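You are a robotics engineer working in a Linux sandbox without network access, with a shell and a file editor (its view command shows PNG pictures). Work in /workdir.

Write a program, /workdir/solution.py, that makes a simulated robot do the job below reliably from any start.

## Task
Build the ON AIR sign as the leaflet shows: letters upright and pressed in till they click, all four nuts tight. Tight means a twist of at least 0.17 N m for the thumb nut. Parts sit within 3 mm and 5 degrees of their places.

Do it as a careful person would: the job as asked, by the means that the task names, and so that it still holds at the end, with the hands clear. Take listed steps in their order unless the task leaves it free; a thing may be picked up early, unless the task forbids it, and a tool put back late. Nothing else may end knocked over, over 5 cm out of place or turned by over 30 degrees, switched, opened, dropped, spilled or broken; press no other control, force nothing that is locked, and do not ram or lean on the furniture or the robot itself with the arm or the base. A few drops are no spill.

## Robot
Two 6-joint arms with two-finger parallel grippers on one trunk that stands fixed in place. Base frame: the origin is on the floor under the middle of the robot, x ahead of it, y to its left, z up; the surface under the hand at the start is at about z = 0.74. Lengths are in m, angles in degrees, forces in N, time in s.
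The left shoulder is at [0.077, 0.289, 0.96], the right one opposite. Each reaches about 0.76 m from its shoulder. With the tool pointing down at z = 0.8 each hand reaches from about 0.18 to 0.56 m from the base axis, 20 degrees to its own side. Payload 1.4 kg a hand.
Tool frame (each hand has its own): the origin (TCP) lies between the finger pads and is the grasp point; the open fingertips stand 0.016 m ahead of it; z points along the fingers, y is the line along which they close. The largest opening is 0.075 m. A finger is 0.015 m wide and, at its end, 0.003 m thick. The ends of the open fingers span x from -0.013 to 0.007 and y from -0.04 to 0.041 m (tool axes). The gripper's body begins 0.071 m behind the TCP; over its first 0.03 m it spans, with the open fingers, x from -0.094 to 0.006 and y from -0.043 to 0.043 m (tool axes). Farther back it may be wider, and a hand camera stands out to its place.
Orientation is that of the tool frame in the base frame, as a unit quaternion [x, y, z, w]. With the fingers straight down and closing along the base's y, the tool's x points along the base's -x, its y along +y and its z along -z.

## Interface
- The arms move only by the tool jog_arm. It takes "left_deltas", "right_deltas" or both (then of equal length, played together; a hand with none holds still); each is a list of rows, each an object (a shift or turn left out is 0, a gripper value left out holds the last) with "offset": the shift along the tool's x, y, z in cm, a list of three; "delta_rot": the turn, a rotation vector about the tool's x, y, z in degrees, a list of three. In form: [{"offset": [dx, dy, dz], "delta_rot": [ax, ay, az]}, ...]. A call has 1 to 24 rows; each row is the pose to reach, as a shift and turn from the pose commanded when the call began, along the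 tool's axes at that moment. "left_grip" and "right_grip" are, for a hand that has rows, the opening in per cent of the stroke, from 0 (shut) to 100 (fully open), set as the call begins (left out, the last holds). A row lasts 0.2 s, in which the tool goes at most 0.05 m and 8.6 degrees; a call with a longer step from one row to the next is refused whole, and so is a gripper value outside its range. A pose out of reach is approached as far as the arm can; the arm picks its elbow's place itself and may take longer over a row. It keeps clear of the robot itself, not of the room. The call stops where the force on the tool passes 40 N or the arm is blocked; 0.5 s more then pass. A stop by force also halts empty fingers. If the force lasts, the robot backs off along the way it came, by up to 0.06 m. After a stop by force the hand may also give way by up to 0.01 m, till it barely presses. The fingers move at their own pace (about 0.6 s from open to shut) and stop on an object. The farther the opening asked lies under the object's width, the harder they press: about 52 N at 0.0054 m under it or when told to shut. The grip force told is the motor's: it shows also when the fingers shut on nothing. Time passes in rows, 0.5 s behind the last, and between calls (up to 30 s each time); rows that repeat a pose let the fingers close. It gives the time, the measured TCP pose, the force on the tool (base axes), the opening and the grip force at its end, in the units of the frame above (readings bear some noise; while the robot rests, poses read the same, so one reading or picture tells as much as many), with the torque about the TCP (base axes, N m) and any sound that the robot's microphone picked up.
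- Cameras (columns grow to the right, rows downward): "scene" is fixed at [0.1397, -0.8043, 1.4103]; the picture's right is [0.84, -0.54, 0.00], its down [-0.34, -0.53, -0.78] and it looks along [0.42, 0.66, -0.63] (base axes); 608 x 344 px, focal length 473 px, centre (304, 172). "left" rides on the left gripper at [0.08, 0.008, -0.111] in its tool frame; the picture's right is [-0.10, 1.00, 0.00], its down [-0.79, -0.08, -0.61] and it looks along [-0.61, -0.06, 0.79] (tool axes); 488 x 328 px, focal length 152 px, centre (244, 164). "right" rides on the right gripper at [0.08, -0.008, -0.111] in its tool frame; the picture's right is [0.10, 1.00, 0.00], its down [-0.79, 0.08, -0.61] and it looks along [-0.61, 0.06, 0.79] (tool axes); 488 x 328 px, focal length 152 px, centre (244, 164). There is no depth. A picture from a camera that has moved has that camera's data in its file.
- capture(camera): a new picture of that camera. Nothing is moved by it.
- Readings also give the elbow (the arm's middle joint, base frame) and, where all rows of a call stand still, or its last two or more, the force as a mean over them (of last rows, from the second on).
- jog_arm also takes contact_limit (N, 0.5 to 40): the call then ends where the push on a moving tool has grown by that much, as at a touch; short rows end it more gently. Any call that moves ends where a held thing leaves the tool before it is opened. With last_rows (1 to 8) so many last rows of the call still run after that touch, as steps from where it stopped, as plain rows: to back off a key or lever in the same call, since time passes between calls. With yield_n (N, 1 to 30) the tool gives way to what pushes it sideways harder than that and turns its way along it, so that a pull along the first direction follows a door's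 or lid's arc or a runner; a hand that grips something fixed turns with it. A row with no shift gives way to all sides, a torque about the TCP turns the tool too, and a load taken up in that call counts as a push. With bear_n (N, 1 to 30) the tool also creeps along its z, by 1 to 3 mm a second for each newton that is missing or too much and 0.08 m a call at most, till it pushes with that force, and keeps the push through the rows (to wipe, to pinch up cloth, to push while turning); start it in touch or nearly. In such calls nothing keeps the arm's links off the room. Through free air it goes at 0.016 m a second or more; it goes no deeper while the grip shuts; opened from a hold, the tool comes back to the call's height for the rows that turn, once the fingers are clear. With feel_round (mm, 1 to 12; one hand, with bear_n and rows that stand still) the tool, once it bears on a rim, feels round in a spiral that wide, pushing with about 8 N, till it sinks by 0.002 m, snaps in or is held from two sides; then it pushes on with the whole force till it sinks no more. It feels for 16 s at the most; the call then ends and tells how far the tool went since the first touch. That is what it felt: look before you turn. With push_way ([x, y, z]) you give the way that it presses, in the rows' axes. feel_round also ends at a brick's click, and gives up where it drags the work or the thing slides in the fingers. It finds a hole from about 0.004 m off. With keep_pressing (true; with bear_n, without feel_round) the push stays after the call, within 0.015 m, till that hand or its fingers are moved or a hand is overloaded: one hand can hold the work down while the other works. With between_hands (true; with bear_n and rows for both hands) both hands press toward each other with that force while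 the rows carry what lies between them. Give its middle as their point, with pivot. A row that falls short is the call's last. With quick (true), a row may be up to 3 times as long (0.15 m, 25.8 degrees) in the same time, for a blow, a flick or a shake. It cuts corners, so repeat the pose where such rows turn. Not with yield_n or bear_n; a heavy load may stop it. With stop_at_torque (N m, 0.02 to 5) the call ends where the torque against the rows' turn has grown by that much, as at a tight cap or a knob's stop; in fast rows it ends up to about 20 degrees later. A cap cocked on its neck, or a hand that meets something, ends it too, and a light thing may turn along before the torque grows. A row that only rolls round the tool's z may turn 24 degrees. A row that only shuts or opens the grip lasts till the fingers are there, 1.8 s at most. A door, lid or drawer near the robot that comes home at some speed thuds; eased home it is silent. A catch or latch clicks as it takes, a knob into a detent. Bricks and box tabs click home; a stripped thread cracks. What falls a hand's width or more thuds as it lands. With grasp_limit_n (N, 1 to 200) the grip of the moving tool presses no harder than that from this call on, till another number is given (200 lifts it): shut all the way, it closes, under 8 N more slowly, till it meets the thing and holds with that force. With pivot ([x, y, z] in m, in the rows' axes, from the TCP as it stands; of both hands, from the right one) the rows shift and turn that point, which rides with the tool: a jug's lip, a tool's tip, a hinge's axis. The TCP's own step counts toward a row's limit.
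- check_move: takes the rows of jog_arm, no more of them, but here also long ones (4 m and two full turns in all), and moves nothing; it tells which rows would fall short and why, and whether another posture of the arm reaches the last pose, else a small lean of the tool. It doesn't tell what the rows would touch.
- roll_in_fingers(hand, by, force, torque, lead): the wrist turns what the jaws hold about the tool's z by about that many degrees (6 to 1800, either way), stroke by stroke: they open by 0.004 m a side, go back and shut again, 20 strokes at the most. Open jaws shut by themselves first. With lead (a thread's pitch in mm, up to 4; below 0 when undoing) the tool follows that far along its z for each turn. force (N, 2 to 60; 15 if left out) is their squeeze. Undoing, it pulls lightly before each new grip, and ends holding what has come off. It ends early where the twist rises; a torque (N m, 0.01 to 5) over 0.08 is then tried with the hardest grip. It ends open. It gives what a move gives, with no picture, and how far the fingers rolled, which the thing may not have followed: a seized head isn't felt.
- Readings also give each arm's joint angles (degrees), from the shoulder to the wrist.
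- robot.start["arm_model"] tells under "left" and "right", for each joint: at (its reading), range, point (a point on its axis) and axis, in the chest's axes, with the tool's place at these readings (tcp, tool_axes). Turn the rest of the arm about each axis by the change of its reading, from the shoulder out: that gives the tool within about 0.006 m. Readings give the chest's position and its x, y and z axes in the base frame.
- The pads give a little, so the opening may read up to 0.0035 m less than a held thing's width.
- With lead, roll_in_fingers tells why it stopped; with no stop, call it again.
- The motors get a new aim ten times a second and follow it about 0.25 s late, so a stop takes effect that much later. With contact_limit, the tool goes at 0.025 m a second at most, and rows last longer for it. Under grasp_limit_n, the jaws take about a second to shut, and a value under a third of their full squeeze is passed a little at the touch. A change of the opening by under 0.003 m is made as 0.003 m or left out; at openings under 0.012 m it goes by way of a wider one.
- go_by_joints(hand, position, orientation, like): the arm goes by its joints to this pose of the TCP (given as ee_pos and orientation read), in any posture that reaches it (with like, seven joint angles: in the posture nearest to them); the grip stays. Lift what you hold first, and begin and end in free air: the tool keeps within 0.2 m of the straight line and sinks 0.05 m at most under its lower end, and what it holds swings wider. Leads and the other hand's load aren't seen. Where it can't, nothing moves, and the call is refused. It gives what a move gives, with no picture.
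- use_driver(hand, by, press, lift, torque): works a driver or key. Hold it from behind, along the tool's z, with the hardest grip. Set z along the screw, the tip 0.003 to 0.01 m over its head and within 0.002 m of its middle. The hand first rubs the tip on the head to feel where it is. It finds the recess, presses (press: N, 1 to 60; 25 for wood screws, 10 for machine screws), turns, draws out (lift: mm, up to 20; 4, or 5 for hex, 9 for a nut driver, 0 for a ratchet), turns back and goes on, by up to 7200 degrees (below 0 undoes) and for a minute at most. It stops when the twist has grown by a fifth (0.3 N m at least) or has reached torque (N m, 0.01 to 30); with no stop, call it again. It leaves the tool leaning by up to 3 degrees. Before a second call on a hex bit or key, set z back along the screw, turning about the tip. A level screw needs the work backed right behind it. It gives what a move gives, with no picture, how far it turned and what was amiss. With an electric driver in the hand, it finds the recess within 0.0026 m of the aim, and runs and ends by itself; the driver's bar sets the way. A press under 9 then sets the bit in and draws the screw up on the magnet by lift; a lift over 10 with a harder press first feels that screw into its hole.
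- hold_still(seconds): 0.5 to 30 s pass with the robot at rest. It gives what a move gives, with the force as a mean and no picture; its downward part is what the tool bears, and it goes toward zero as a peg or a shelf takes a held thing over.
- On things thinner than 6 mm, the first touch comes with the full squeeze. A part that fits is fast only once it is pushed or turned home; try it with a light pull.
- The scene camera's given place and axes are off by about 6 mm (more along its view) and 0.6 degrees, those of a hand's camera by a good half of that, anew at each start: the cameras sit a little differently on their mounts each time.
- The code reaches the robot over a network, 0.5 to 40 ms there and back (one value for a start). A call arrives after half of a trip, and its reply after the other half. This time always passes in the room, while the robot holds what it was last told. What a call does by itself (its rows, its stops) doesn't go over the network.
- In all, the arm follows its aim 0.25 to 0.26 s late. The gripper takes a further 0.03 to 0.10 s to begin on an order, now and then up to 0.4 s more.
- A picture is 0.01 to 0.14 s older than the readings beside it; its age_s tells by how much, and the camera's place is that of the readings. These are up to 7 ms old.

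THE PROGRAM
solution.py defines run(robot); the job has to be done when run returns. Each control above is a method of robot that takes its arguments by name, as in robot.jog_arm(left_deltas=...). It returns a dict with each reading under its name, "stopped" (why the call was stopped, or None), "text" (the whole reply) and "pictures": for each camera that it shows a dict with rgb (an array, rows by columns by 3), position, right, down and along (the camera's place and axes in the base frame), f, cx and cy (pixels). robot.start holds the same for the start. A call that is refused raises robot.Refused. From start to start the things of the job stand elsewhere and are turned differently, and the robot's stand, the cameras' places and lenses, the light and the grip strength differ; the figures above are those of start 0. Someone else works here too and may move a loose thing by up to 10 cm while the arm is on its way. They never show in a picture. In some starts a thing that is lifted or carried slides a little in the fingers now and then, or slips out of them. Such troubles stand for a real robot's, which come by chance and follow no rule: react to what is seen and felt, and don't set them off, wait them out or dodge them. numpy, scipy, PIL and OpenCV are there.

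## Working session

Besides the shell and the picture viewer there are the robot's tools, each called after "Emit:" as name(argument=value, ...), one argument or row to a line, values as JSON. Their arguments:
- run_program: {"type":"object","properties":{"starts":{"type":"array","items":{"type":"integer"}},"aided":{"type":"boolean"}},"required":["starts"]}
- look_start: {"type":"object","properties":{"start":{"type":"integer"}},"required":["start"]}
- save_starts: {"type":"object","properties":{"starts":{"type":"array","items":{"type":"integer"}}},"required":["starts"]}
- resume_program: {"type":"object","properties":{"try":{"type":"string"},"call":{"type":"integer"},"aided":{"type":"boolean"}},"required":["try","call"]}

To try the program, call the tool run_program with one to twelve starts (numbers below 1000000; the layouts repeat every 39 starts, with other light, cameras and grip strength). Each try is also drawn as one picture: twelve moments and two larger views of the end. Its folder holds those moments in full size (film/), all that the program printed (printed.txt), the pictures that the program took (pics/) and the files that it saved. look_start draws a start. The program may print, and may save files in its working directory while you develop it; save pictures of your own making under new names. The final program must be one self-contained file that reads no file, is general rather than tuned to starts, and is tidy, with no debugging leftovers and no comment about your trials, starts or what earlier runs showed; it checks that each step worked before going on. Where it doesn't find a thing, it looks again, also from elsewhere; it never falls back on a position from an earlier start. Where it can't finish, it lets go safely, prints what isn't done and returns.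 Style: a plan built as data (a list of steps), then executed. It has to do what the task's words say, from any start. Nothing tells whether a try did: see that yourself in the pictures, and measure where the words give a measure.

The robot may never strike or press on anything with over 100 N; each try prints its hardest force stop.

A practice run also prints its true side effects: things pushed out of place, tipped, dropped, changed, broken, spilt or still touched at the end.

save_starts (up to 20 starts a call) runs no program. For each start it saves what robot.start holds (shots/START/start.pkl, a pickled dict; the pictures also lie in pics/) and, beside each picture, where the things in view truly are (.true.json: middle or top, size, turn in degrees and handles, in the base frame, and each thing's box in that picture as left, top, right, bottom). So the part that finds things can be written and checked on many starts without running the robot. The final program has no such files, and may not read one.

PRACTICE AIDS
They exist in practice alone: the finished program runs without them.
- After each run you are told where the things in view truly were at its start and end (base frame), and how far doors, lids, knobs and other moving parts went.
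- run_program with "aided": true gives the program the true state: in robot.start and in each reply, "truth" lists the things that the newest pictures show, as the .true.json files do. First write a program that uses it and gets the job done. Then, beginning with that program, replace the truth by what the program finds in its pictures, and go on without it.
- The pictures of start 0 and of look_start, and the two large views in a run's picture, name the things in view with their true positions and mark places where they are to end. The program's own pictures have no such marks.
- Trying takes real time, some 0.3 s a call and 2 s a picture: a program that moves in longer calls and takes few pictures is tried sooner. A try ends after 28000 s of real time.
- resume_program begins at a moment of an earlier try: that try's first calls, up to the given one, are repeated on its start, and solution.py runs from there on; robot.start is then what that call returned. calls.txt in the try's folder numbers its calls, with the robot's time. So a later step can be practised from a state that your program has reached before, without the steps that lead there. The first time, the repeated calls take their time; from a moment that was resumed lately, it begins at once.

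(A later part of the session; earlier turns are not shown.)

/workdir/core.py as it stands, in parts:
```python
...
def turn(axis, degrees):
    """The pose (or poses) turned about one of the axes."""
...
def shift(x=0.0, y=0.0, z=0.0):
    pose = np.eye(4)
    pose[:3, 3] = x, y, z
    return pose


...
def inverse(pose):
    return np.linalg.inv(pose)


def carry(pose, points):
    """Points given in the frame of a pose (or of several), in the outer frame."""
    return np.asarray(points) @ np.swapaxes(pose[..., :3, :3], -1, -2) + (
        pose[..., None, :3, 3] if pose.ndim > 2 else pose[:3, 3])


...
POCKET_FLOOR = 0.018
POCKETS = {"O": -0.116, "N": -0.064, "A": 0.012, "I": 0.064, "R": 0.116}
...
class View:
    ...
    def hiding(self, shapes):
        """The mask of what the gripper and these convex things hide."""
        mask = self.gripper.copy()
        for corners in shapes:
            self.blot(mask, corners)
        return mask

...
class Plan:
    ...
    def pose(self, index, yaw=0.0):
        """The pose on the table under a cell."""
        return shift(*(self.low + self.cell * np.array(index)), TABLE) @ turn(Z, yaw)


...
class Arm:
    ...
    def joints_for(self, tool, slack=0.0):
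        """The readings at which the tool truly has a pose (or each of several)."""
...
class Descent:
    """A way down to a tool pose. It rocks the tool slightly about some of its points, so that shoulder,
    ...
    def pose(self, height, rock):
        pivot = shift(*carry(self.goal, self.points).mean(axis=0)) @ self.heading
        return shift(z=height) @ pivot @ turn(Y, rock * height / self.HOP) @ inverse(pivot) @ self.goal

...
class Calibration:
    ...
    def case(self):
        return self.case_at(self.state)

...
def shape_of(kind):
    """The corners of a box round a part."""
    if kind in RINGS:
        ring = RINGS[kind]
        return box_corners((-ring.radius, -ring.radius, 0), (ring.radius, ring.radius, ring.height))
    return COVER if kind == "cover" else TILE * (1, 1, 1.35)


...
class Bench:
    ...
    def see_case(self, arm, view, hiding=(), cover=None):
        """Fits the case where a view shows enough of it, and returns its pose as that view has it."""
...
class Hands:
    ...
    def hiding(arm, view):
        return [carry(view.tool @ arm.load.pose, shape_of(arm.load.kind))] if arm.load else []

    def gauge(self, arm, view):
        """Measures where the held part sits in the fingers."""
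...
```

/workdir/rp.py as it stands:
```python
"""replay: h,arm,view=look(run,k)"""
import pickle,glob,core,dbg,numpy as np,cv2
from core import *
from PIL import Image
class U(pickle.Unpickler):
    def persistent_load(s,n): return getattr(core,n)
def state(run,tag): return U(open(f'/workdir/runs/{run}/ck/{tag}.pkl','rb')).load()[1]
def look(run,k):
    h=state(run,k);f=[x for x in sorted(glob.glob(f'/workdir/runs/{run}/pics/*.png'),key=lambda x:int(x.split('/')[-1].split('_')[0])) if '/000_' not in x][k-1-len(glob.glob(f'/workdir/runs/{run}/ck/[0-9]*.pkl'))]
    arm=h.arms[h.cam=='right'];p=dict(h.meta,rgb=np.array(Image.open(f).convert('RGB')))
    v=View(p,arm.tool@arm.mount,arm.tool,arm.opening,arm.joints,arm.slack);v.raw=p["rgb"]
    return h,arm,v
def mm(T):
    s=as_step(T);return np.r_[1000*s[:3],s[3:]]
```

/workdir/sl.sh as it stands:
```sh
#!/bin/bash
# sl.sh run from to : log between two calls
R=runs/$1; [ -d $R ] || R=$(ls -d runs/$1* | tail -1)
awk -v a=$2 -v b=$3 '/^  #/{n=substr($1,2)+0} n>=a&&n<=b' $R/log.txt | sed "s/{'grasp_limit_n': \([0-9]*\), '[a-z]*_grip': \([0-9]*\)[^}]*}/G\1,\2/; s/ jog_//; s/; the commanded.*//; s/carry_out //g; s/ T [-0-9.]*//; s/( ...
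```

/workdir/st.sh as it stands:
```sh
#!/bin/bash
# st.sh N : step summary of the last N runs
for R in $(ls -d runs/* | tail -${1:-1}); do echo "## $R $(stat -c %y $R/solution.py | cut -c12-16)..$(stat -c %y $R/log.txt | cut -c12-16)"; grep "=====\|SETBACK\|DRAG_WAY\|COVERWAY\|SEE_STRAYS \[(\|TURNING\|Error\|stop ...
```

Emit:
run_program(
  starts=[2,5,7,8,9,11,14,15],
  aided=true,
)

```text
start 2: the program ran to its end; ended at 1183 s after 761 calls; force stops 0; side effects: none; picture: runs/059_start2/film.png
truly, at the start (base frame, m): sign case middle [0.357, -0.099, 0.768], turned -91.0 degrees; spacer sleeve middle [0.252, 0.036, 0.75], turned 129.0 degrees; spacer sleeve middle [0.264, -0.202, 0.75], turned 138.0 degrees; spacer sleeve middle [0.193, -0.105, 0.75], turned 35.0 degrees; spacer sleeve middle [0.379, -0.425, 0.75], turned 100.0 degrees; clear cover middle [0.462, -0.104, 0.802], turned -88.0 degrees; red letter tile middle [0.44, 0.135, 0.749], turned 80.0 degrees; orange letter tile middle [0.27, 0.259, 0.749], turned 10.0 degrees; yellow letter tile middle [0.455, 0.251, 0.749], turned -43.0 degrees; green letter tile middle [0.343, 0.355, 0.749], turned -18.0 degrees; blue letter tile middle [0.241, 0.161, 0.749], turned -20.0 degrees; thumb nut middle [0.365, -0.369, 0.747], turned 90.0 degrees; thumb nut middle [0.442, -0.441, 0.747], turned -174.0 degrees; thumb nut middle [0.531, 0.001, 0.747], turned -157.0 degrees; thumb nut middle [0.298, -0.387, 0.747], turned 173.0 degrees; cover stand middle [0.462, -0.104, 0.752], turned -88.0 degrees
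truly, at the end (base frame, m): sign case middle [0.357, -0.099, 0.768], turned -92.0 degrees; spacer sleeve middle [0.397, 0.062, 0.771], turned 115.0 degrees; spacer sleeve middle [0.388, -0.261, 0.771], turned 156.0 degrees; spacer sleeve middle [0.317, -0.259, 0.771], turned 18.0 degrees; spacer sleeve middle [0.326, 0.064, 0.771], turned -142.0 degrees; clear cover middle [0.358, -0.099, 0.783], turned -91.0 degrees; red letter tile middle [0.36, 0.017, 0.766], turned -91.0 degrees; orange letter tile middle [0.359, -0.035, 0.766], turned -91.0 degrees; yellow letter tile middle [0.357, -0.111, 0.766], turned -92.0 degrees; green letter tile middle [0.355, -0.163, 0.766], turned -92.0 degrees; blue letter tile middle [0.354, -0.214, 0.766], turned -92.0 degrees; thumb nut middle [0.397, 0.062, 0.799], turned 46.0 degrees; thumb nut middle [0.389, -0.261, 0.799], turned -144.0 degrees; thumb nut middle [0.317, -0.26, 0.799], turned -175.0 degrees; thumb nut middle [0.325, 0.064, 0.799], turned -100.0 degrees; cover stand middle [0.461, -0.104, 0.752], turned -88.0 degrees
Setback (put a sleeve on stud 1): the sleeve is not on its stud
Setback (put a sleeve on stud 2): the sleeve is not where it was
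Setback (tighten a nut on stud 1): the nut does not go onto its place
The sign is built.

start 5: the program ran to its end; ended at 1334 s after 792 calls; force stops 0; side effects: ns cover is still touched; picture: runs/059_start5/film.png
truly, at the start (base frame, m): sign case middle [0.355, -0.085, 0.768], turned -87.0 degrees; spacer sleeve middle [0.185, -0.357, 0.75], turned -55.0 degrees; spacer sleeve middle [0.237, -0.344, 0.75], turned 5.0 degrees; spacer sleeve middle [0.19, -0.13, 0.75], turned 160.0 degrees; spacer sleeve middle [0.556, -0.248, 0.75], turned 165.0 degrees; clear cover middle [0.473, -0.083, 0.802], turned -89.0 degrees; red letter tile middle [0.215, -0.033, 0.749], turned -60.0 degrees; orange letter tile middle [0.536, 0.082, 0.749], turned 179.0 degrees; yellow letter tile middle [0.557, -0.107, 0.749], turned 3.0 degrees; green letter tile middle [0.313, 0.272, 0.749], turned 175.0 degrees; blue letter tile middle [0.22, 0.138, 0.749], turned -139.0 degrees; thumb nut middle [0.346, -0.352, 0.747], turned 165.0 degrees; thumb nut middle [0.369, -0.445, 0.747], turned -30.0 degrees; thumb nut middle [0.298, -0.353, 0.747], turned 9.0 degrees; thumb nut middle [0.48, -0.383, 0.747], turned -158.0 degrees; cover stand middle [0.473, -0.083, 0.752], turned -89.0 degrees
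truly, at the end (base frame, m): sign case middle [0.355, -0.085, 0.768], turned -87.0 degrees; spacer sleeve middle [0.328, -0.249, 0.771], turned -64.0 degrees; spacer sleeve middle [0.309, 0.075, 0.771], turned 154.0 degrees; spacer sleeve middle [0.4, -0.244, 0.771], turned -166.0 degrees; spacer sleeve middle [0.381, 0.079, 0.771], turned -133.0 degrees; clear cover middle [0.357, -0.087, 0.833], turned -85.0 degrees; red letter tile middle [0.348, 0.031, 0.766], turned -86.0 degrees; orange letter tile middle [0.351, -0.021, 0.766], turned 94.0 degrees; yellow letter tile middle [0.355, -0.097, 0.766], turned -86.0 degrees; green letter tile middle [0.358, -0.149, 0.766], turned 94.0 degrees; blue letter tile middle [0.362, -0.201, 0.766], turned -87.0 degrees; thumb nut middle [0.346, -0.352, 0.747], turned 165.0 degrees; thumb nut middle [0.367, -0.444, 0.747], turned -29.0 degrees; thumb nut middle [0.298, -0.353, 0.747], turned 9.0 degrees; thumb nut middle [0.48, -0.383, 0.747], turned -158.0 degrees; cover stand middle [0.498, -0.06, 0.752], turned -67.0 degrees
Setback (press in the letter A): a finger came down on something beside the A
Setback (press in the letter A): a finger came down on something beside the A
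Setback (press in the letter A): a finger came down on something beside the A
Setback (press in the letter A): the arm was stopped on its way
Setback (press in the letter R): the R is not where it was
Setback (put a sleeve on stud 1): the sleeve is not on its stud
Setback (put a sleeve on stud 2): the sleeve is not on its stud
Setback (put a sleeve on stud 3): the sleeve is not where it was
Setback (put a sleeve on stud 4): no sleeve is to be seen
Setback (lay the cover over the studs): the cover has been moved
Setback (lay the cover over the studs): the cover is not where it was
Setback (lay the cover over the studs): the cover cannot be laid so
Setback (lay the cover over the studs): the cover cannot be laid so
Setback (lay the cover over the studs): the cover cannot be laid so
Setback (lay the cover over the studs): the cover cannot be laid so
Setback (lay the cover over the studs): the cover cannot be laid so
Setback (lay the cover over the studs): the cover cannot be laid so
Not done: lay the cover over the studs; tighten a nut on stud 1; tighten a nut on stud 2; tighten a nut on stud 3; tighten a nut on stud 4

start 7: the program ran to its end; ended at 1111 s after 719 calls; force stops 0; side effects: none; picture: runs/059_start7/film.png
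truly, at the start (base frame, m): sign case middle [0.44, 0.043, 0.768], turned -90.0 degrees; spacer sleeve middle [0.486, -0.289, 0.75], turned 101.0 degrees; spacer sleeve middle [0.33, -0.009, 0.75], turned 38.0 degrees; spacer sleeve middle [0.285, -0.011, 0.75], turned 138.0 degrees; spacer sleeve middle [0.484, -0.211, 0.75], turned 142.0 degrees; clear cover middle [0.571, 0.011, 0.802], turned -86.0 degrees; red letter tile middle [0.38, 0.374, 0.749], turned 121.0 degrees; orange letter tile middle [0.308, 0.266, 0.749], turned -38.0 degrees; yellow letter tile middle [0.702, 0.243, 0.749], turned -28.0 degrees; green letter tile middle [0.328, 0.123, 0.749], turned -117.0 degrees; blue letter tile middle [0.519, 0.276, 0.749], turned 150.0 degrees; thumb nut middle [0.584, -0.381, 0.747], turned 166.0 degrees; thumb nut middle [0.275, -0.088, 0.747], turned -159.0 degrees; thumb nut middle [0.288, -0.255, 0.747], turned 27.0 degrees; thumb nut middle [0.371, -0.166, 0.747], turned -174.0 degrees; cover stand middle [0.571, 0.011, 0.752], turned -86.0 degrees
truly, at the end (base frame, m): sign case middle [0.439, 0.043, 0.768], turned -90.0 degrees; spacer sleeve middle [0.475, -0.118, 0.771], turned -168.0 degrees; spacer sleeve middle [0.404, 0.206, 0.771], turned 85.0 degrees; spacer sleeve middle [0.476, 0.205, 0.771], turned 126.0 degrees; spacer sleeve middle [0.403, -0.118, 0.771], turned 155.0 degrees; clear cover middle [0.44, 0.042, 0.783], turned -90.0 degrees; red letter tile middle [0.44, 0.159, 0.766], turned 90.0 degrees; orange letter tile middle [0.44, 0.107, 0.766], turned -90.0 degrees; yellow letter tile middle [0.439, 0.031, 0.766], turned -90.0 degrees; green letter tile middle [0.439, -0.021, 0.766], turned -90.0 degrees; blue letter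 tile middle [0.439, -0.073, 0.766], turned -90.0 degrees; thumb nut middle [0.402, -0.118, 0.799], turned -38.0 degrees; thumb nut middle [0.476, 0.205, 0.799], turned -115.0 degrees; thumb nut middle [0.474, -0.119, 0.799], turned 45.0 degrees; thumb nut middle [0.404, 0.206, 0.799], turned -40.0 degrees
Setback (press in the letter R): the R has not clicked
Setback (put a sleeve on stud 4): the sleeve is not where it was
Setback (tighten a nut on stud 3): the nut is not where it was
The sign is built.

start 8: the program ran to its end; ended at 1217 s after 731 calls; force stops 1, the hardest at 40 N; side effects: none; picture: runs/059_start8/film.png
truly, at the start (base frame, m): sign case middle [0.401, -0.079, 0.768], turned -90.0 degrees; spacer sleeve middle [0.51, -0.416, 0.75], turned -167.0 degrees; spacer sleeve middle [0.409, -0.298, 0.75], turned -166.0 degrees; spacer sleeve middle [0.584, -0.259, 0.75], turned 115.0 degrees; spacer sleeve middle [0.226, -0.041, 0.75], turned -143.0 degrees; clear cover middle [0.514, 0.013, 0.802], turned -86.0 degrees; red letter tile middle [0.558, 0.289, 0.749], turned 123.0 degrees; orange letter tile middle [0.341, 0.268, 0.749], turned -107.0 degrees; yellow letter tile middle [0.286, 0.015, 0.749], turned 87.0 degrees; green letter tile middle [0.592, 0.044, 0.749], turned 5.0 degrees; blue letter tile middle [0.422, 0.182, 0.749], turned 25.0 degrees; thumb nut middle [0.198, -0.112, 0.747], turned -124.0 degrees; thumb nut middle [0.327, -0.429, 0.747], turned -82.0 degrees; thumb nut middle [0.264, -0.262, 0.747], turned 53.0 degrees; thumb nut middle [0.278, -0.063, 0.747], turned 168.0 degrees; cover stand middle [0.514, 0.013, 0.752], turned -86.0 degrees
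truly, at the end (base frame, m): sign case middle [0.401, -0.079, 0.768], turned -90.0 degrees; spacer sleeve middle [0.436, -0.241, 0.771], turned -154.0 degrees; spacer sleeve middle [0.365, 0.083, 0.771], turned 175.0 degrees; spacer sleeve middle [0.364, -0.24, 0.771], turned -141.0 degrees; spacer sleeve middle [0.436, 0.083, 0.771], turned 78.0 degrees; clear cover middle [0.401, -0.078, 0.783], turned -90.0 degrees; red letter tile middle [0.401, 0.037, 0.766], turned 90.0 degrees; orange letter tile middle [0.401, -0.015, 0.766], turned 90.0 degrees; yellow letter tile middle [0.401, -0.091, 0.766], turned -90.0 degrees; green letter tile middle [0.401, -0.143, 0.766], turned -90.0 degrees; blue letter tile middle [0.4, -0.195, 0.766], turned -89.0 degrees; thumb nut middle [0.364, -0.241, 0.799], turned -156.0 degrees; thumb nut middle [0.365, 0.083, 0.799], turned -84.0 degrees; thumb nut middle [0.436, -0.241, 0.799], turned 10.0 degrees; thumb nut middle [0.437, 0.083, 0.799], turned -161.0 degrees
Setback (press in the letter I): the arm was stopped on its way down
Setback (press in the letter I): no I can be reached
Setback (press in the letter I): the I is not where it was
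Setback (press in the letter I): the I is not where it was
Setback (press in the letter I): the I is not where it was
Setback (put a sleeve on stud 1): the sleeve is not on its stud
The sign is built.

start 9: the program ran to its end; ended at 1024 s after 673 calls; force stops 0; side effects: none; picture: runs/059_start9/film.png
truly, at the start (base frame, m): sign case middle [0.426, -0.118, 0.768], turned -90.0 degrees; spacer sleeve middle [0.497, -0.473, 0.75], turned -176.0 degrees; spacer sleeve middle [0.308, -0.23, 0.75], turned 129.0 degrees; spacer sleeve middle [0.44, -0.391, 0.75], turned -98.0 degrees; spacer sleeve middle [0.325, -0.355, 0.75], turned -9.0 degrees; clear cover middle [0.581, -0.168, 0.802], turned -91.0 degrees; red letter tile middle [0.587, 0.172, 0.749], turned -142.0 degrees; orange letter tile middle [0.36, 0.124, 0.749], turned 126.0 degrees; yellow letter tile middle [0.307, -0.023, 0.749], turned 65.0 degrees; green letter tile middle [0.337, 0.268, 0.749], turned -148.0 degrees; blue letter tile middle [0.498, 0.135, 0.749], turned 103.0 degrees; thumb nut middle [0.371, -0.477, 0.747], turned -56.0 degrees; thumb nut middle [0.637, -0.362, 0.747], turned -43.0 degrees; thumb nut middle [0.294, -0.404, 0.747], turned 103.0 degrees; thumb nut middle [0.461, -0.586, 0.747], turned 154.0 degrees; cover stand middle [0.581, -0.168, 0.752], turned -91.0 degrees
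truly, at the end (base frame, m): sign case middle [0.426, -0.118, 0.768], turned -90.0 degrees; spacer sleeve middle [0.392, -0.279, 0.771], turned -101.0 degrees; spacer sleeve middle [0.39, 0.044, 0.771], turned 102.0 degrees; spacer sleeve middle [0.461, 0.044, 0.771], turned -157.0 degrees; spacer sleeve middle [0.463, -0.279, 0.771], turned 7.0 degrees; clear cover middle [0.427, -0.118, 0.783], turned -90.0 degrees; red letter tile middle [0.425, -0.002, 0.766], turned -90.0 degrees; orange letter tile middle [0.426, -0.054, 0.766], turned -89.0 degrees; yellow letter tile middle [0.426, -0.13, 0.766], turned -90.0 degrees; green letter tile middle [0.426, -0.182, 0.766], turned -90.0 degrees; blue letter tile middle [0.427, -0.234, 0.766], turned -90.0 degrees; thumb nut middle [0.461, 0.045, 0.799], turned -97.0 degrees; thumb nut middle [0.463, -0.279, 0.799], turned -43.0 degrees; thumb nut middle [0.392, -0.28, 0.793], turned -99.0 degrees; thumb nut middle [0.389, 0.044, 0.799], turned -129.0 degrees; cover stand middle [0.57, -0.176, 0.752], turned -91.0 degrees
Setback (tighten a nut on stud 4): no nut is to be seen
Setback (tighten a nut on stud 4): the arm was stopped on its way
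The sign is built.

start 11: the program ran to its end; ended at 1126 s after 733 calls; force stops 0; side effects: none; picture: runs/059_start11/film.png
truly, at the start (base frame, m): sign case middle [0.358, -0.096, 0.768], turned -107.0 degrees; spacer sleeve middle [0.588, -0.212, 0.75], turned 150.0 degrees; spacer sleeve middle [0.497, -0.354, 0.75], turned 122.0 degrees; spacer sleeve middle [0.303, -0.323, 0.75], turned 73.0 degrees; spacer sleeve middle [0.521, -0.26, 0.75], turned -157.0 degrees; clear cover middle [0.516, -0.047, 0.802], turned -94.0 degrees; red letter tile middle [0.363, 0.386, 0.749], turned 4.0 degrees; orange letter tile middle [0.343, 0.298, 0.749], turned 171.0 degrees; yellow letter tile middle [0.387, 0.176, 0.749], turned 52.0 degrees; green letter tile middle [0.621, 0.231, 0.749], turned 121.0 degrees; blue letter tile middle [0.476, 0.216, 0.749], turned -131.0 degrees; thumb nut middle [0.355, -0.373, 0.747], turned 34.0 degrees; thumb nut middle [0.342, -0.436, 0.747], turned 105.0 degrees; thumb nut middle [0.59, -0.357, 0.747], turned 95.0 degrees; thumb nut middle [0.506, -0.306, 0.747], turned 124.0 degrees; cover stand middle [0.516, -0.047, 0.752], turned -94.0 degrees
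truly, at the end (base frame, m): sign case middle [0.358, -0.096, 0.768], turned -107.0 degrees; spacer sleeve middle [0.277, -0.24, 0.771], turned -100.0 degrees; spacer sleeve middle [0.371, 0.07, 0.771], turned 94.0 degrees; spacer sleeve middle [0.439, 0.049, 0.771], turned -147.0 degrees; spacer sleeve middle [0.346, -0.261, 0.771], turned -141.0 degrees; clear cover middle [0.36, -0.095, 0.783], turned -107.0 degrees; red letter tile middle [0.392, 0.015, 0.766], turned -107.0 degrees; orange letter tile middle [0.377, -0.034, 0.766], turned 74.0 degrees; yellow letter tile middle [0.355, -0.107, 0.766], turned -107.0 degrees; green letter tile middle [0.34, -0.157, 0.766], turned 73.0 degrees; blue letter tile middle [0.325, -0.207, 0.766], turned -106.0 degrees; thumb nut middle [0.44, 0.049, 0.799], turned -14.0 degrees; thumb nut middle [0.346, -0.261, 0.793], turned -130.0 degrees; thumb nut middle [0.277, -0.24, 0.799], turned 108.0 degrees; thumb nut middle [0.371, 0.07, 0.799], turned -121.0 degrees
Setback (put a sleeve on stud 1): the sleeve is not on its stud
Setback (tighten a nut on stud 3): the arm was stopped on its way
Setback (tighten a nut on stud 3): the arm was stopped on its way
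The sign is built.

start 14: the program crashed; ended at 203 s after 117 calls; force stops 0; side effects: ns n is still touched; picture: runs/059_start14/film.png
truly, at the start (base frame, m): sign case middle [0.475, -0.104, 0.768], turned -91.0 degrees; spacer sleeve middle [0.537, -0.369, 0.75], turned 132.0 degrees; spacer sleeve middle [0.282, -0.218, 0.75], turned 167.0 degrees; spacer sleeve middle [0.661, -0.241, 0.75], turned 38.0 degrees; spacer sleeve middle [0.497, -0.369, 0.75], turned -68.0 degrees; clear cover middle [0.603, -0.027, 0.802], turned -80.0 degrees; red letter tile middle [0.477, 0.14, 0.749], turned 46.0 degrees; orange letter tile middle [0.445, 0.32, 0.749], turned 114.0 degrees; yellow letter tile middle [0.344, 0.104, 0.749], turned 110.0 degrees; green letter tile middle [0.311, 0.246, 0.749], turned -68.0 degrees; blue letter tile middle [0.309, -0.035, 0.749], turned -138.0 degrees; thumb nut middle [0.307, -0.415, 0.747], turned -80.0 degrees; thumb nut middle [0.675, -0.43, 0.747], turned 164.0 degrees; thumb nut middle [0.606, -0.477, 0.747], turned 127.0 degrees; thumb nut middle [0.368, -0.252, 0.747], turned -94.0 degrees
truly, at the end (base frame, m): sign case middle [0.475, -0.104, 0.768], turned -91.0 degrees; spacer sleeve middle [0.537, -0.369, 0.75], turned 132.0 degrees; spacer sleeve middle [0.282, -0.218, 0.75], turned 167.0 degrees; spacer sleeve middle [0.661, -0.241, 0.75], turned 38.0 degrees; spacer sleeve middle [0.497, -0.369, 0.75], turned -68.0 degrees; clear cover middle [0.603, -0.027, 0.802], turned -81.0 degrees; red letter tile middle [0.476, 0.012, 0.766], turned -90.0 degrees; orange letter tile middle [0.476, -0.037, 0.783], turned 98.0 degrees; yellow letter tile middle [0.344, 0.104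, 0.749], turned 110.0 degrees; green letter tile middle [0.311, 0.246, 0.749], turned -68.0 degrees; blue letter tile middle [0.309, -0.035, 0.749], turned -138.0 degrees; thumb nut middle [0.307, -0.415, 0.747], turned -80.0 degrees; thumb nut middle [0.675, -0.43, 0.747], turned 164.0 degrees; thumb nut middle [0.606, -0.477, 0.747], turned 127.0 degrees; thumb nut middle [0.368, -0.252, 0.747], turned -94.0 degrees; cover stand middle [0.603, -0.027, 0.752], turned -80.0 degrees
obot): _run(Spy(robot))
                    ~~~~^^^^^^^^^^^^
  File "solution.py", line 2246, in run
    while left and carry_out(hands, left[0]):
                   ~~~~~~~~~^^^^^^^^^^^^^^^^
  File "solution.py", line 2347, in carry_out
    try: return _co(hands,step)
                ~~~^^^^^^^^^^^^
  File "solution.py", line 2237, in carry_out
    step.action(hands, *step.arguments)
    ~~~~~~~~~~~^^^^^^^^^^^^^^^^^^^^^^^^
  File "solution.py", line 2110, in fit_letter
    hands.lower(arm, twin, CASE_TOP - POCKET_FLOOR)
    ~~~~~~~~~~~^^^^^^^^^^^^^^^^^^^^^^^^^^^^^^^^^^^^
  File "solution.py", line 2304, in g
    t=time.time();r=f(*a,**k)
                    ~^^^^^^^^
  File "solution.py", line 1738, in lower
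    level, past = descent.touch(0.002, -0.008), -min(0.55 * lip, 0.006)
                  ~~~~~~~~~~~~~^^^^^^^^^^^^^^^
  File "solution.py", line 2304, in g
    t=time.time();r=f(*a,**k)
                    ~^^^^^^^^
  File "solution.py", line 1005, in touch
    if self.alight((tolerance, 0.004), 0.006) or not self.borne:
       ~~~~~~~~~~~^^^^^^^^^^^^^^^^^^^^^^^^^^^
  File "solution.py", line 2304, in g
    t=time.time();r=f(*a,**k)
                    ~^^^^^^^^
  File "solution.py", line 996, in alight
    self.go(height, trust, pace=0.15, rest=2)
    ~~~~~~~^^^^^^^^^^^^^^^^^^^^^^^^^^^^^^^^^^
  File "solution.py", line 977, in go
    if joint_room(joints) < 0 or not self.arm.follow([joints], trust, **options):
                                     ~~~~~~~~~~~~~~~^^^^^^^^^^^^^^^^^^^^^^^^^^^^
  File "solution.py", line 885, in follow
    done = self.send(aims, **options)
  File "solution.py", line 857, in send
    steps = as_step(inverse(probe[:-1]) @ probe[1:])
  File "solution.py", line 53, in as_step
    rotation = Rotation.from_matrix(pose[..., :3, :3]).as_rotvec(degrees=True)
               ~~~~~~~~~~~~~~~~~~~~^^^^^^^^^^^^^^^^^^^
  File "scipy/spatial/transform/_rotation.pyx", line 1159, in scipy.spatial.transform._rotation.Rotation.from_matrix
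    u, s, vh = gufunc(a, signature=signature)
               ~~~~~~^^^^^^^^^^^^^^^^^^^^^^^^
    raise LinAlgError("SVD did not converge")
numpy.linalg.LinAlgError: SVD did not converge

start 15: the program ran to its end; ended at 913 s after 601 calls; force stops 0; side effects: ns cover is still touched; picture: runs/059_start15/film.png
truly, at the start (base frame, m): sign case middle [0.42, -0.046, 0.768], turned -92.0 degrees; spacer sleeve middle [0.391, -0.383, 0.75], turned -162.0 degrees; spacer sleeve middle [0.456, -0.361, 0.75], turned -90.0 degrees; spacer sleeve middle [0.568, -0.231, 0.75], turned -179.0 degrees; spacer sleeve middle [0.528, -0.285, 0.75], turned 19.0 degrees; clear cover middle [0.546, 0.01, 0.802], turned -102.0 degrees; red letter tile middle [0.385, 0.354, 0.749], turned 69.0 degrees; orange letter tile middle [0.657, 0.22, 0.749], turned 161.0 degrees; yellow letter tile middle [0.266, 0.304, 0.749], turned 77.0 degrees; green letter tile middle [0.521, 0.236, 0.749], turned -118.0 degrees; blue letter tile middle [0.292, 0.167, 0.749], turned -124.0 degrees; thumb nut middle [0.492, -0.45, 0.747], turned 101.0 degrees; thumb nut middle [0.226, -0.01, 0.747], turned 16.0 degrees; thumb nut middle [0.43, -0.306, 0.747], turned 11.0 degrees; thumb nut middle [0.259, -0.085, 0.747], turned 167.0 degrees; cover stand middle [0.546, 0.01, 0.752], turned -102.0 degrees
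truly, at the end (base frame, m): sign case middle [0.42, -0.046, 0.768], turned -92.0 degrees; spacer sleeve middle [0.45, -0.21, 0.771], turned 126.0 degrees; spacer sleeve middle [0.389, 0.117, 0.771], turned -140.0 degrees; spacer sleeve middle [0.462, 0.114, 0.771], turned -50.0 degrees; spacer sleeve middle [0.378, -0.207, 0.771], turned 56.0 degrees; clear cover middle [0.416, -0.043, 0.832], turned -91.0 degrees; red letter tile middle [0.424, 0.07, 0.766], turned 88.0 degrees; orange letter tile middle [0.422, 0.018, 0.766], turned 88.0 degrees; yellow letter tile middle [0.42, -0.058, 0.766], turned -91.0 degrees; green letter tile middle [0.418, -0.11, 0.766], turned 88.0 degrees; blue letter tile middle [0.416, -0.162, 0.766], turned -92.0 degrees; thumb nut middle [0.492, -0.45, 0.747], turned 101.0 degrees; thumb nut middle [0.226, -0.01, 0.747], turned 16.0 degrees; thumb nut middle [0.43, -0.306, 0.747], turned 11.0 degrees; thumb nut middle [0.259, -0.085, 0.747], turned 167.0 degrees; cover stand middle [0.541, 0.008, 0.752], turned -103.0 degrees
Setback (lay the cover over the studs): the cover cannot be laid so
Setback (lay the cover over the studs): the cover cannot be laid so
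Setback (lay the cover over the studs): the cover cannot be laid so
Setback (lay the cover over the studs): the cover cannot be laid so
Setback (lay the cover over the studs): the cover cannot be laid so
Setback (lay the cover over the studs): the cover cannot be laid so
Setback (lay the cover over the studs): the cover cannot be laid so
Setback (lay the cover over the studs): the cover cannot be laid so
Not done: lay the cover over the studs; tighten a nut on stud 1; tighten a nut on stud 2; tighten a nut on stud 3; tighten a nut on stud 4
```

```bash
cd /workdir && ./st.sh 8 2>&1 | cut -c1-1500
```

```text
## runs/059_start11 03:23..03:38
[0] [1] [2] [3] [4] [5] [6] ! the sleeve is not on its stud < fit_sleeve [7] [8] [9] [10] COVERWAY left [-40. -46.72 0. 29.58 110.4 110.4 ] 4 [11] TURNING left 21 pitch 0 [12] TURNING left 21 pitch 0 [13]  #523 stopped (right hand): the held thing left the tool ! the arm was stopped on its way < fit_nut lower travel go  #562 stopped (right hand): the held thing left the tool ! the arm was stopped on its way < fit_nut lower travel go TURNING right 13 pitch 0 [14] TURNING right 21 pitch 0 
## runs/059_start14 03:23..03:27
[0] [1] [2]  raise LinAlgError("SVD did not converge") numpy.linalg.LinAlgError: SVD did not converge 
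## runs/059_start15 03:24..03:35
[0] [1] [2] [3] [4] [5] [6] [7] [8] [9] [10] COVERWAY right [ 20. -46.72 0. -87.75 -23.51 23.51] 4 ! the cover cannot be laid so < fit_cover_on_studs lay_cover way ! the cover cannot be laid so < fit_cover_on_studs lay_cover way ! the cover cannot be laid so < fit_cover_on_studs lay_cover way ! the cover cannot be laid so < fit_cover_on_studs lay_cover way ! the cover cannot be laid so < fit_cover_on_studs lay_cover way ! the cover cannot be laid so < fit_cover_on_studs lay_cover way ! the cover cannot be laid so < fit_cover_on_studs lay_cover way ! the cover cannot be laid so < fit_cover_on_studs lay_cover way 
## runs/059_start2 03:24..03:40
[0] [1] [2] [3] [4] [5] [6] ! the sleeve is not on its stud < fit_sleeve [7] ! the sleeve is not where it was < fit_sleeve fetch pick find [8] [9] [10] COVERWAY right [ 40. -45.72 0. -87.75 23.51 -23.51] 4 [11] ! the nut does not go onto its place < fit_nut lower TURNING left 21 pitch 0 [12] TURNING left 21 pitch 0 [13] TURNING right 21 pitch 0 [14] TURNING right 21 pitch 0 
## runs/059_start5 03:24..03:39
[0] [1] [2] [3] ! a finger came down on something beside the A < fit_letter fetch pick ! a finger came down on something beside the A < fit_letter fetch pick ! a finger came down on something beside the A < fit_letter fetch pick  #202 stopped (right hand): the arm was blocked ! the arm was stopped on its way < _recover recover withdraw rest go [4] [5] ! the R is not where it was < fit_letter fetch pick find [6] ! the sleeve is not on its stud < fit_sleeve [7] ! the sleeve is not on its stud < fit_sleeve [8] ! the sleeve is not where it was < fit_sleeve fetch pick find [9] ! no sleeve is to be seen < fit_sleeve fetch sure_parts [10] COVERWAY left [ 0. -46.72 0. 29.58 110.4 110.4 ] 0 ! the cover has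 been moved < fit_cover_on_studs take_cover COVERWAY right [ 0. -46. 0. -90. -0. -0.] 0 ! the cover is not where it was < fit_cover_on_studs take_cover COVERWAY right [ 20. -46. 0. -90. -0. -0.] 0 ! the cover cannot be laid so < fit_cover_on_studs lay_cover way ! the cover cannot be laid so < fit_cover_on_studs lay_cover way ! the cover cannot be laid so < fit_cover_on_studs lay_cover way ! the cover cannot be laid so < fit_cover_on_studs lay_cover way ! the cover cannot be laid so < fit_cover_on_studs lay_cover way ! the cover cannot be laid so < fit_cover_on_studs lay_cover way 
## runs/059_start7 03:24..03:37
[0] [1] [2] [3] [4] [5]  #305 stopped (right hand): the arm was blocked (hand on something outside) ! the R has not clicked < fit_letter SEE_STRAYS [('R', ([447.29, -74.05, 756. ]), 'lean 4')]  [6] [7] [8] [9] ! the sleeve is not where it was < fit_sleeve fetch pick find [10] COVERWAY right [ 20. -46.72 0. -87.75 -23.51 23.51] 12 [11] TURNING left 21 pitch 0 [12] TURNING left 21 pitch 0 [13] ! the nut is not where it was < fit_nut fetch pick find TURNING right 21 pitch 0 [14] TURNING right 21 pitch 0 
## runs/059_start8 03:23..03:39
[0] [1] [2] [3] [4]  #193 stopped (left hand): the force on the tool passed its limit at 40 N (the readings are from after the stop) ! the arm was stopped on its way down < touch alight go DRAG_WAY ('I', ([0.59, 0.05]))  ! no I can be reached < fit_letter fetch ! the I is not where it was < fit_letter fetch pick find ! the I is not where it was < fit_letter fetch pick find ! the I is not where it was < fit_letter fetch pick find [5] [6] ! the sleeve is not on its stud < fit_sleeve [7] [8] [9] [10] COVERWAY left [-20. -47.03 0. 20.53 116.4 116.4 ] 0 [11] TURNING left 21 pitch 0 [12] TURNING left 21 pitch 0 [13] TURNING right 21 pitch 0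 [14] TURNING right 21 pitch 0 
## runs/059_start9 03:23..03:37
[0] [1] [2] [3] [4] [5] [6] [7] [8] [9] [10] COVERWAY right [ 0. -46.78 0. -89.75 -7.85 7.85] 12 [11] TURNING left 21 pitch 0 [12] TURNING left 21 pitch 0 [13] TURNING right 21 pitch 0 [14] ! no nut is to be seen < fit_nut fetch sure_parts  #574 stopped (right hand): the held thing left the tool ! the arm was stopped on its way < fit_nut lower travel go TURNING right 21 pitch 0 
```

```bash
cd /workdir && ./sl.sh 059_start14 100 118 220 2>&1 | grep -v "^ *File\|\^\^" | head -50
```

```text
 #100 174.9 l n=3 [476.3 10. 783.9] F [-1.29, 0.38, 12.19] w 0.0 
 #101 176.1 l n=3 [476.3 10.1 783.5] F [-1.07, 0.35, 16.27] w 0.0 
 #102 177.2 l n=3 [475.1 10. 781.8] F [-0.91, 0.22, 20.44] w 0.0 heard: snap
 #103 178.7 l n=4 [477.1 8.7 786.9] F [-4.1, 2.5, -0.1] w 0.0 
 #104 180.2 l n=5 [477.9 8.6 816.7] F [1.2, 0.1, -0.5] w 0.0 
=====STEP 2 press in the letter N cpu 26 real 192 sim 180.2
CHECKPOINT s2 104
 #105 185.0 l n=21 [443. 318.1 805.2] F [1.24, -0.29, -0.15] w 0.0 
 #106 186.1 l n=1 G200,93 [443. 317.8 805. ] F [1.23, 0.14, -0.44] w 0.0699 
(pic 27) LOOK 
 #108 188.0 l n=3 [449.6 320.4 776. ] F [-1.8, -1.0, 0.0] w 0.0699 
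 #109 189.8 l n=6 [446.4 320.4 762.1] F [0.17, -0.21, 0.51] w 0.0699 
ALIGHT (True, array([1.01, 0.3 ])) 
 #110 191.7 l n=7 [446.1 320.6 755.2] F [-0.62, 0.22, 4.89] w 0.0699 
TOUCH left None h -0.7 toolxy [-0.63 -0.49] yaw 0.2 rock 0.5 elbow 105 
 #111 192.8 l n=3 [446.7 321.3 777. ] F [0.1, 0.9, -0.7] w 0.0699 
 #112 195.0 l n=8 [447.1 320.5 762.6] F [-0.46, -0.17, 0.65] w 0.0699 
ALIGHT (True, array([0.67, 0.67])) 
 #113 196.3 l n=1 G35,0 [445.9 320.4 760.2] F [-0.59, -0.27, 0.78] w 0.051 
(pic 28) LOOK held N [ 3.48 0.35 22.2 ] in case [-422.51 -33.27 0.93] lean 0.3 true [-423.6 -36.1 0. ] 0 
TAKE ('left', 'N', 17, array([450.79, 319.87, 740.74]), 'lean 0') 
PICK ('left', 'N', 17, 0.052, array([-0.06, 0.35, 3.26, 0.04, 0.24, -0.17])) 
 #115 201.4 l n=22 [474.1 -39.8 804.4] F [-0.2, 0.4, 0.7] w 0.051 
(pic 29) LOOK case [-0.08 0.38 -0.1 -0.02] held N [ 2.66 -0.16 22.3 ] in case [-63.93 -2.9 42.19] lean 1.8 true [-66.96 -3.84 41. ] 1 
 #117 202.8 l n=3 [474.5 -36.7 792.6] F [1.1, -1.1, -0.9] w 0.051 
Traceback (most recent call last):
numpy.linalg.LinAlgError: SVD did not converge
```

```bash
cd /workdir && tail -2 runs/059_start14/calls.txt | cut -c1-600; python3 - <<'EOF' 2>&1 | tail
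from rp import *
np.set_printoptions(precision=2,suppress=True,linewidth=200)
h=state('059_start14',29);a=h.arms[0];print(a.joints,a.lead,a.reply['left_joint angles'],a.fault[:13])
EOF
```

```text
116 201.5 s capture
117 202.8 s jog_arm
[ 39.71  65.53  43.    58.49  80.57 -44.47] [ 0.11  0.7   0.45 -0.38  0.18  0.22] [39.7, 65.5, 0.0, 43.0, 58.5, 80.6, -44.4] [-0.75 -0.16  0.25 -0.79 -2.71  2.83  0.    0.05  0.02 -0.02 -0.5   0.    0.04]
```

```bash
cd /workdir && python3 - <<'EOF' 2>&1 | tail -20
from rp import *
np.set_printoptions(precision=2,suppress=True,linewidth=200)
h,arm,v=look('059_start14',29)
h.gauge(arm,v);case=h.bench.see_case(arm,v,h.hiding(arm,v))
load=arm.load
for tw in (0,180):
    seat=shift(POCKETS['N'],0,POCKET_FLOOR)@turn(Z,tw)
    goal=case@shift(z=.004)@seat@turn(Z,9)@inverse(load.pose)
    d=Descent(arm,goal,carry(load.pose,shape_of(load.kind)[::2]*0.5))
    print(tw,d.rock,[arm.joints_for(d.pose(z,d.rock)) for z in (0.02,0.006)])
EOF
```

```text
0 1.0 [array([ 39.8 ,  75.9 ,  22.13,  71.85,  81.47, -44.45]), array([ 39.81,  71.61,  34.  ,  63.27,  81.46, -44.43])]
180 0.0 [array([ 40.69,    nan,    nan,    nan,    nan, 136.26]), array([ 40.7 ,    nan,    nan,    nan,    nan, 136.27])]
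```

```bash
cd /workdir && cat > pk.py <<'EOF'
"""pecks per lower"""
import sys,glob,re
for R in sorted(sum([glob.glob('runs/'+p) for p in sys.argv[1:]],[])):
    out=[];cur=[];hops=0
    for l in open(R+'/log.txt'):
        if l.startswith('PICK'): cur=[];hops=0
        if l.startswith('TOUCH') and ' None ' not in l: cur.append(l.split())
        if l.startswith('LOWER') or ('SETBACK' in l and 'lower' in l and cur):
            out.append('%s%s%s e%s'%(cur[-1][2][:2],cur[-1][1][0],('=' if l[0]=='L' else '!')+str(len(cur)-1),cur[-1][-2]));cur=[]
    print(R[5:],' | '.join(out))
EOF
python3 pk.py '059_*'; grep -A400 "STEP 11" runs/059_start2/log.txt | grep "TOUCH\|LOOK\|SETBACK\|PICK\|LOWER" | sed 's/([0-9.]*s)//' | tr -s ' ' | cut -c1-170 | head -60
```

```text
059_start11 Ol=1 e68 | Nl=1 e59 | Al=1 e50 | Ir=1 e111 | Rr=2 e122 | slr=1 e47 | slr=1 e49 | slr=2 e114 | slr=1 e120 | nur=1 e48 | nur=2 e50 | nur=16 e115 | nur=5 e147
059_start14 Ol=4 e45
059_start15 Ol=1 e64 | Nl=13 e53 | Al=1 e54 | Ir=1 e85 | Rr=1 e100 | sll=3 e58 | slr=1 e35 | slr=2 e92 | slr=10 e101
059_start2 Ol=1 e85 | Nl=4 e52 | Al=1 e48 | Il=2 e39 | Rr=1 e132 | sll=2 e85 | slr=1 e65 | slr=5 e116 | slr=2 e108 | nur!17 e54 | nul=1 e80 | nur=2 e60 | nur=1 e106 | nur=5 e143
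059_start5 Ol=1 e79 | Nl=2 e85 | Ar=1 e104 | Il=1 e46 | Rr=4 e112 | slr=1 e49 | slr=1 e65 | slr=1 e104 | slr=2 e124
059_start7 Ol=1 e79 | Nl=2 e78 | Al=2 e58 | Ir=1 e69 | Rr=1 e74 | Rr=2 e74 | sll=1 e75 | sll=1 e95 | slr=1 e73 | slr=2 e89 | nul=2 e68 | nul=1 e76 | nur=1 e59 | nur=1 e86
059_start8 Ol=2 e80 | Nl=1 e63 | Ar=5 e110 | Ir=1 e97 | Rr=1 e105 | sll=2 e79 | slr=1 e37 | slr=1 e87 | slr=1 e109 | nul=1 e74 | nur=2 e51 | nur=1 e86 | nur=2 e89
059_start9 Ol=1 e81 | Nr=1 e67 | Ar=1 e77 | Ir=1 e94 | Rr=1 e106 | slr=2 e38 | slr=2 e49 | slr=1 e77 | slr=1 e100 | nur=1 e50 | nur=1 e63 | nur=2 e76 | nur=10 e101
LOOK case [-0.93 0.15 -0.41 -0.01] 
TOUCH right None h 0.5 toolxy [ 1.31 -0.28] yaw -0.0 rock 0.8 elbow 115 
LOOK case [-0.48 -0.32 -0.31 0.09] held nut [ 0.57 -0.14 20.06] in case [270.6 14.62 0.88] lean 0.4 true [270.79 12.3 0. ] 0 
PICK ('right', 'nut', 0, 0.0246, array([-0.57, -0.14, 0.44, -0. , 0. , -0. ])) 
LOOK case [-0.47 0.28 0.23 0.02] held nut [ 0.25 -0.2 20.11] in case [-166. 38.78 74.17] lean 0.3 true [-165.94 37.03 73. ] 0 
TOUCH right nut h 0.5 toolxy [ 0.05 -0.93] yaw -0.1 rock 1.2 elbow 52 
LOOK case [-0.82 -0.4 0.34 0.09] held nut [ 0.23 -0.1 20.12] in case [-165.83 40.62 72.91] lean 0.6 true [-165.95 39.19 72. ] 0 
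TOUCH right nut h -0.3 toolxy [0.03 0.53] yaw -0.2 rock 1.2 elbow 54 
LOOK case [-0.23 -0.03 0.12 -0.03] held nut [ 0.21 -0.38 20.13] in case [-162.47 36.6 73.83] lean 0.8 true [-162.93 34.92 73. ] 1 
TOUCH right nut h 0.2 toolxy [0.04 1.61] yaw -0.0 rock 1.2 elbow 54 
LOOK case [-0.1 0.31 0.11 0.04] held nut [ 0.25 -0.3 20.13] in case [-162.89 36.64 71.98] lean 0.9 true [-163.87 35.15 71. ] 1 
TOUCH right nut h -0.3 toolxy [-0.21 -0.62] yaw 0.0 rock 1.2 elbow 54 
LOOK case [-0.42 -0.59 0.19 -0.06] held nut [ 0.09 -0.35 20.13] in case [-162.13 36.18 71.5 ] lean 0.8 true [-162.92 33.83 71. ] 1 
TOUCH right nut h 0.2 toolxy [0.1 0.74] yaw 0.0 rock 1.2 elbow 55 
LOOK case [-0.33 -0.41 0.34 0.07] held nut [ 0.03 -0.21 20.12] in case [-162.18 36.07 72.39] lean 0.9 true [-162.85 34.17 72. ] 1 
TOUCH right nut h -0.2 toolxy [1.03 0.63] yaw -0.1 rock 1.2 elbow 54 
LOOK case [0.06 0.46 0.35 0.02] held nut [-0.11 -0.08 20.12] in case [-162.46 36.6 71.64] lean 0.8 true [-162.9 35.06 71. ] 1 
TOUCH right nut h -0.4 toolxy [0.75 0.07] yaw -0.2 rock 1.2 elbow 54 
LOOK case [ 0.14 -0.14 -0.19 -0.05] held nut [-0.1 -0.12 20.12] in case [-162.45 37.02 72.64] lean 0.9 true [-162.94 34.87 72. ] 1 
TOUCH right nut h -0.0 toolxy [0.18 0.87] yaw 0.0 rock 1.2 elbow 56 
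LOOK case [0.22 0.53 0.16 0.07] held nut [-0.12 -0.1 20.12] in case [-160.41 34.88 71.75] lean 0.9 true [-160.81 33.28 72. ] 1 
TOUCH right nut h 0.2 toolxy [0.71 0.6 ] yaw -0.3 rock 1.2 elbow 54 
LOOK case [ 0.08 0.03 0.18 -0.01] held nut [-0.14 -0. 20.11] in case [-162.75 36.09 73.31] lean 0.4 true [-162.88 34.03 73. ] 0 
TOUCH right nut h -0.5 toolxy [0.2 1.02] yaw -0.0 rock 1.2 elbow 54 
LOOK case [-0.22 0.19 -0.08 -0.05] held nut [-0.16 0.03 20.12] in case [-161.56 35.86 72.26] lean 0.9 true [-161.9 33.96 72. ] 1 
TOUCH right nut h -0.3 toolxy [0.58 1.04] yaw -0.1 rock 1.2 elbow 56 
LOOK case [-0. 0.06 -0.11 0.01] held nut [-0.1 -0.03 20.1 ] in case [-162.82 34.75 73.08] lean 0.6 true [-163.83 33.12 73. ] 0 
TOUCH right nut h -0.5 toolxy [1.01 0.87] yaw -0.1 rock 1.2 elbow 55 
LOOK case [ 0.75 0.85 0.18 -0.01] held nut [-0.08 0.07 20.1 ] in case [-162.37 37.56 72.58] lean 0.8 true [-162.88 35.14 73. ] 1 
TOUCH right nut h -0.3 toolxy [0.07 0.41] yaw -0.2 rock 1.2 elbow 54 
LOOK case [-0.48 0.1 -0.23 0.02] held nut [-0.03 0.23 20.09] in case [-162.32 37.12 73.1 ] lean 0.8 true [-162.86 35.24 73. ] 1 
TOUCH right nut h -0.4 toolxy [0.18 1.9 ] yaw 0.1 rock 1.2 elbow 56 
LOOK case [-0.14 0.89 0.05 0.02] held nut [-0.1 0.23 20.09] in case [-161.01 37.3 73.15] lean 0.8 true [-161.84 35.36 73. ] 1 
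TOUCH right nut h 0.1 toolxy [-0.48 1.56] yaw -0.1 rock 1.2 elbow 54 
LOOK case [-0.83 -0.33 -0.19 0.01] held nut [-0.11 0.23 20.1 ] in case [-161.47 36.51 74.91] lean 0.4 true [-161.82 34.35 75. ] 1 
TOUCH right nut h -0.2 toolxy [0.26 0.38] yaw -0.1 rock 1.2 elbow 54 
LOOK case [-0.41 -0.23 0.31 0.09] held nut [-0.12 0.25 20.1 ] in case [-162.13 37.24 71.65] lean 0.9 true [-162.79 35.57 72. ] 1 
TOUCH right nut h -0.9 toolxy [-0.57 0.24] yaw -0.0 rock 1.2 elbow 56 
LOOK case [-0.65 -0.38 -0.16 0. ] held nut [-0.09 0.03 20.1 ] in case [-162.58 32.77 70.02] lean 1.0 true [-162.75 31.32 70. ] 1 
TOUCH right nut h -0.5 toolxy [1.39 0.64] yaw 0.1 rock 1.2 elbow 54 
SETBACK the nut does not go onto its place < carry_out carry_out fit_nut g lower
LOOK case [ 0.02 1.27 0.16 -0.04] held nut [-0.07 0.34 20.11] in case [-160.51 98.55 17.1 ] lean 0.2 true [-161.24 97.38 17. ] 1 
TOUCH right nut h -0.2 toolxy [ 0.29 -0.17] yaw 0.1 rock 1.2 elbow 43 
LOOK case [ 1.43 -1.31 0.26 -0.43] 
LOOK 
LOOK 
LOOK 
LOOK case [ 1.08 -0.22 0.12 -0.03] 
LOOK case [ 0.46 -0.26 0.53 -0.12] 
LOOK case [-1.08 -0.29 0.38 0.26] 
LOOK 
LOOK 
LOOK 
LOOK case [-0.38 -0.6 0.47 0.33] 
LOOK case [ 0.66 0.83 0.66 -0.18] 
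LOOK case [ 0.34 0.96 -0.02 -0.03] 
TOUCH left None h 2.0 toolxy [0.1 0.09] yaw -0.0 rock -1.8 elbow 53 
LOOK case [-0.16 0.57 -0.42 -0.15] held nut [ 0.05 0.12 21.08] in case [-159.97 96.64 2.14] lean 0.1 true [-157.29 98.98 0. ] 0 
PICK ('left', 'nut', 0, 0.0246, array([-0.05, 0.12, -0.58, -0. , -0. , 0. ])) 
LOOK case [ 0.62 0.21 0.77 -0.12] held nut [ 0.35 -0.21 20.91] in case [-169.04 37.79 72.44] lean 0.5 true [-167.32 41.74 70. ] 1 
```

```bash
cd /workdir; grep -l "feel_round" runs/*/solution.py | head -20
```

```text
runs/022_start4/solution.py
runs/023_start4/solution.py
```

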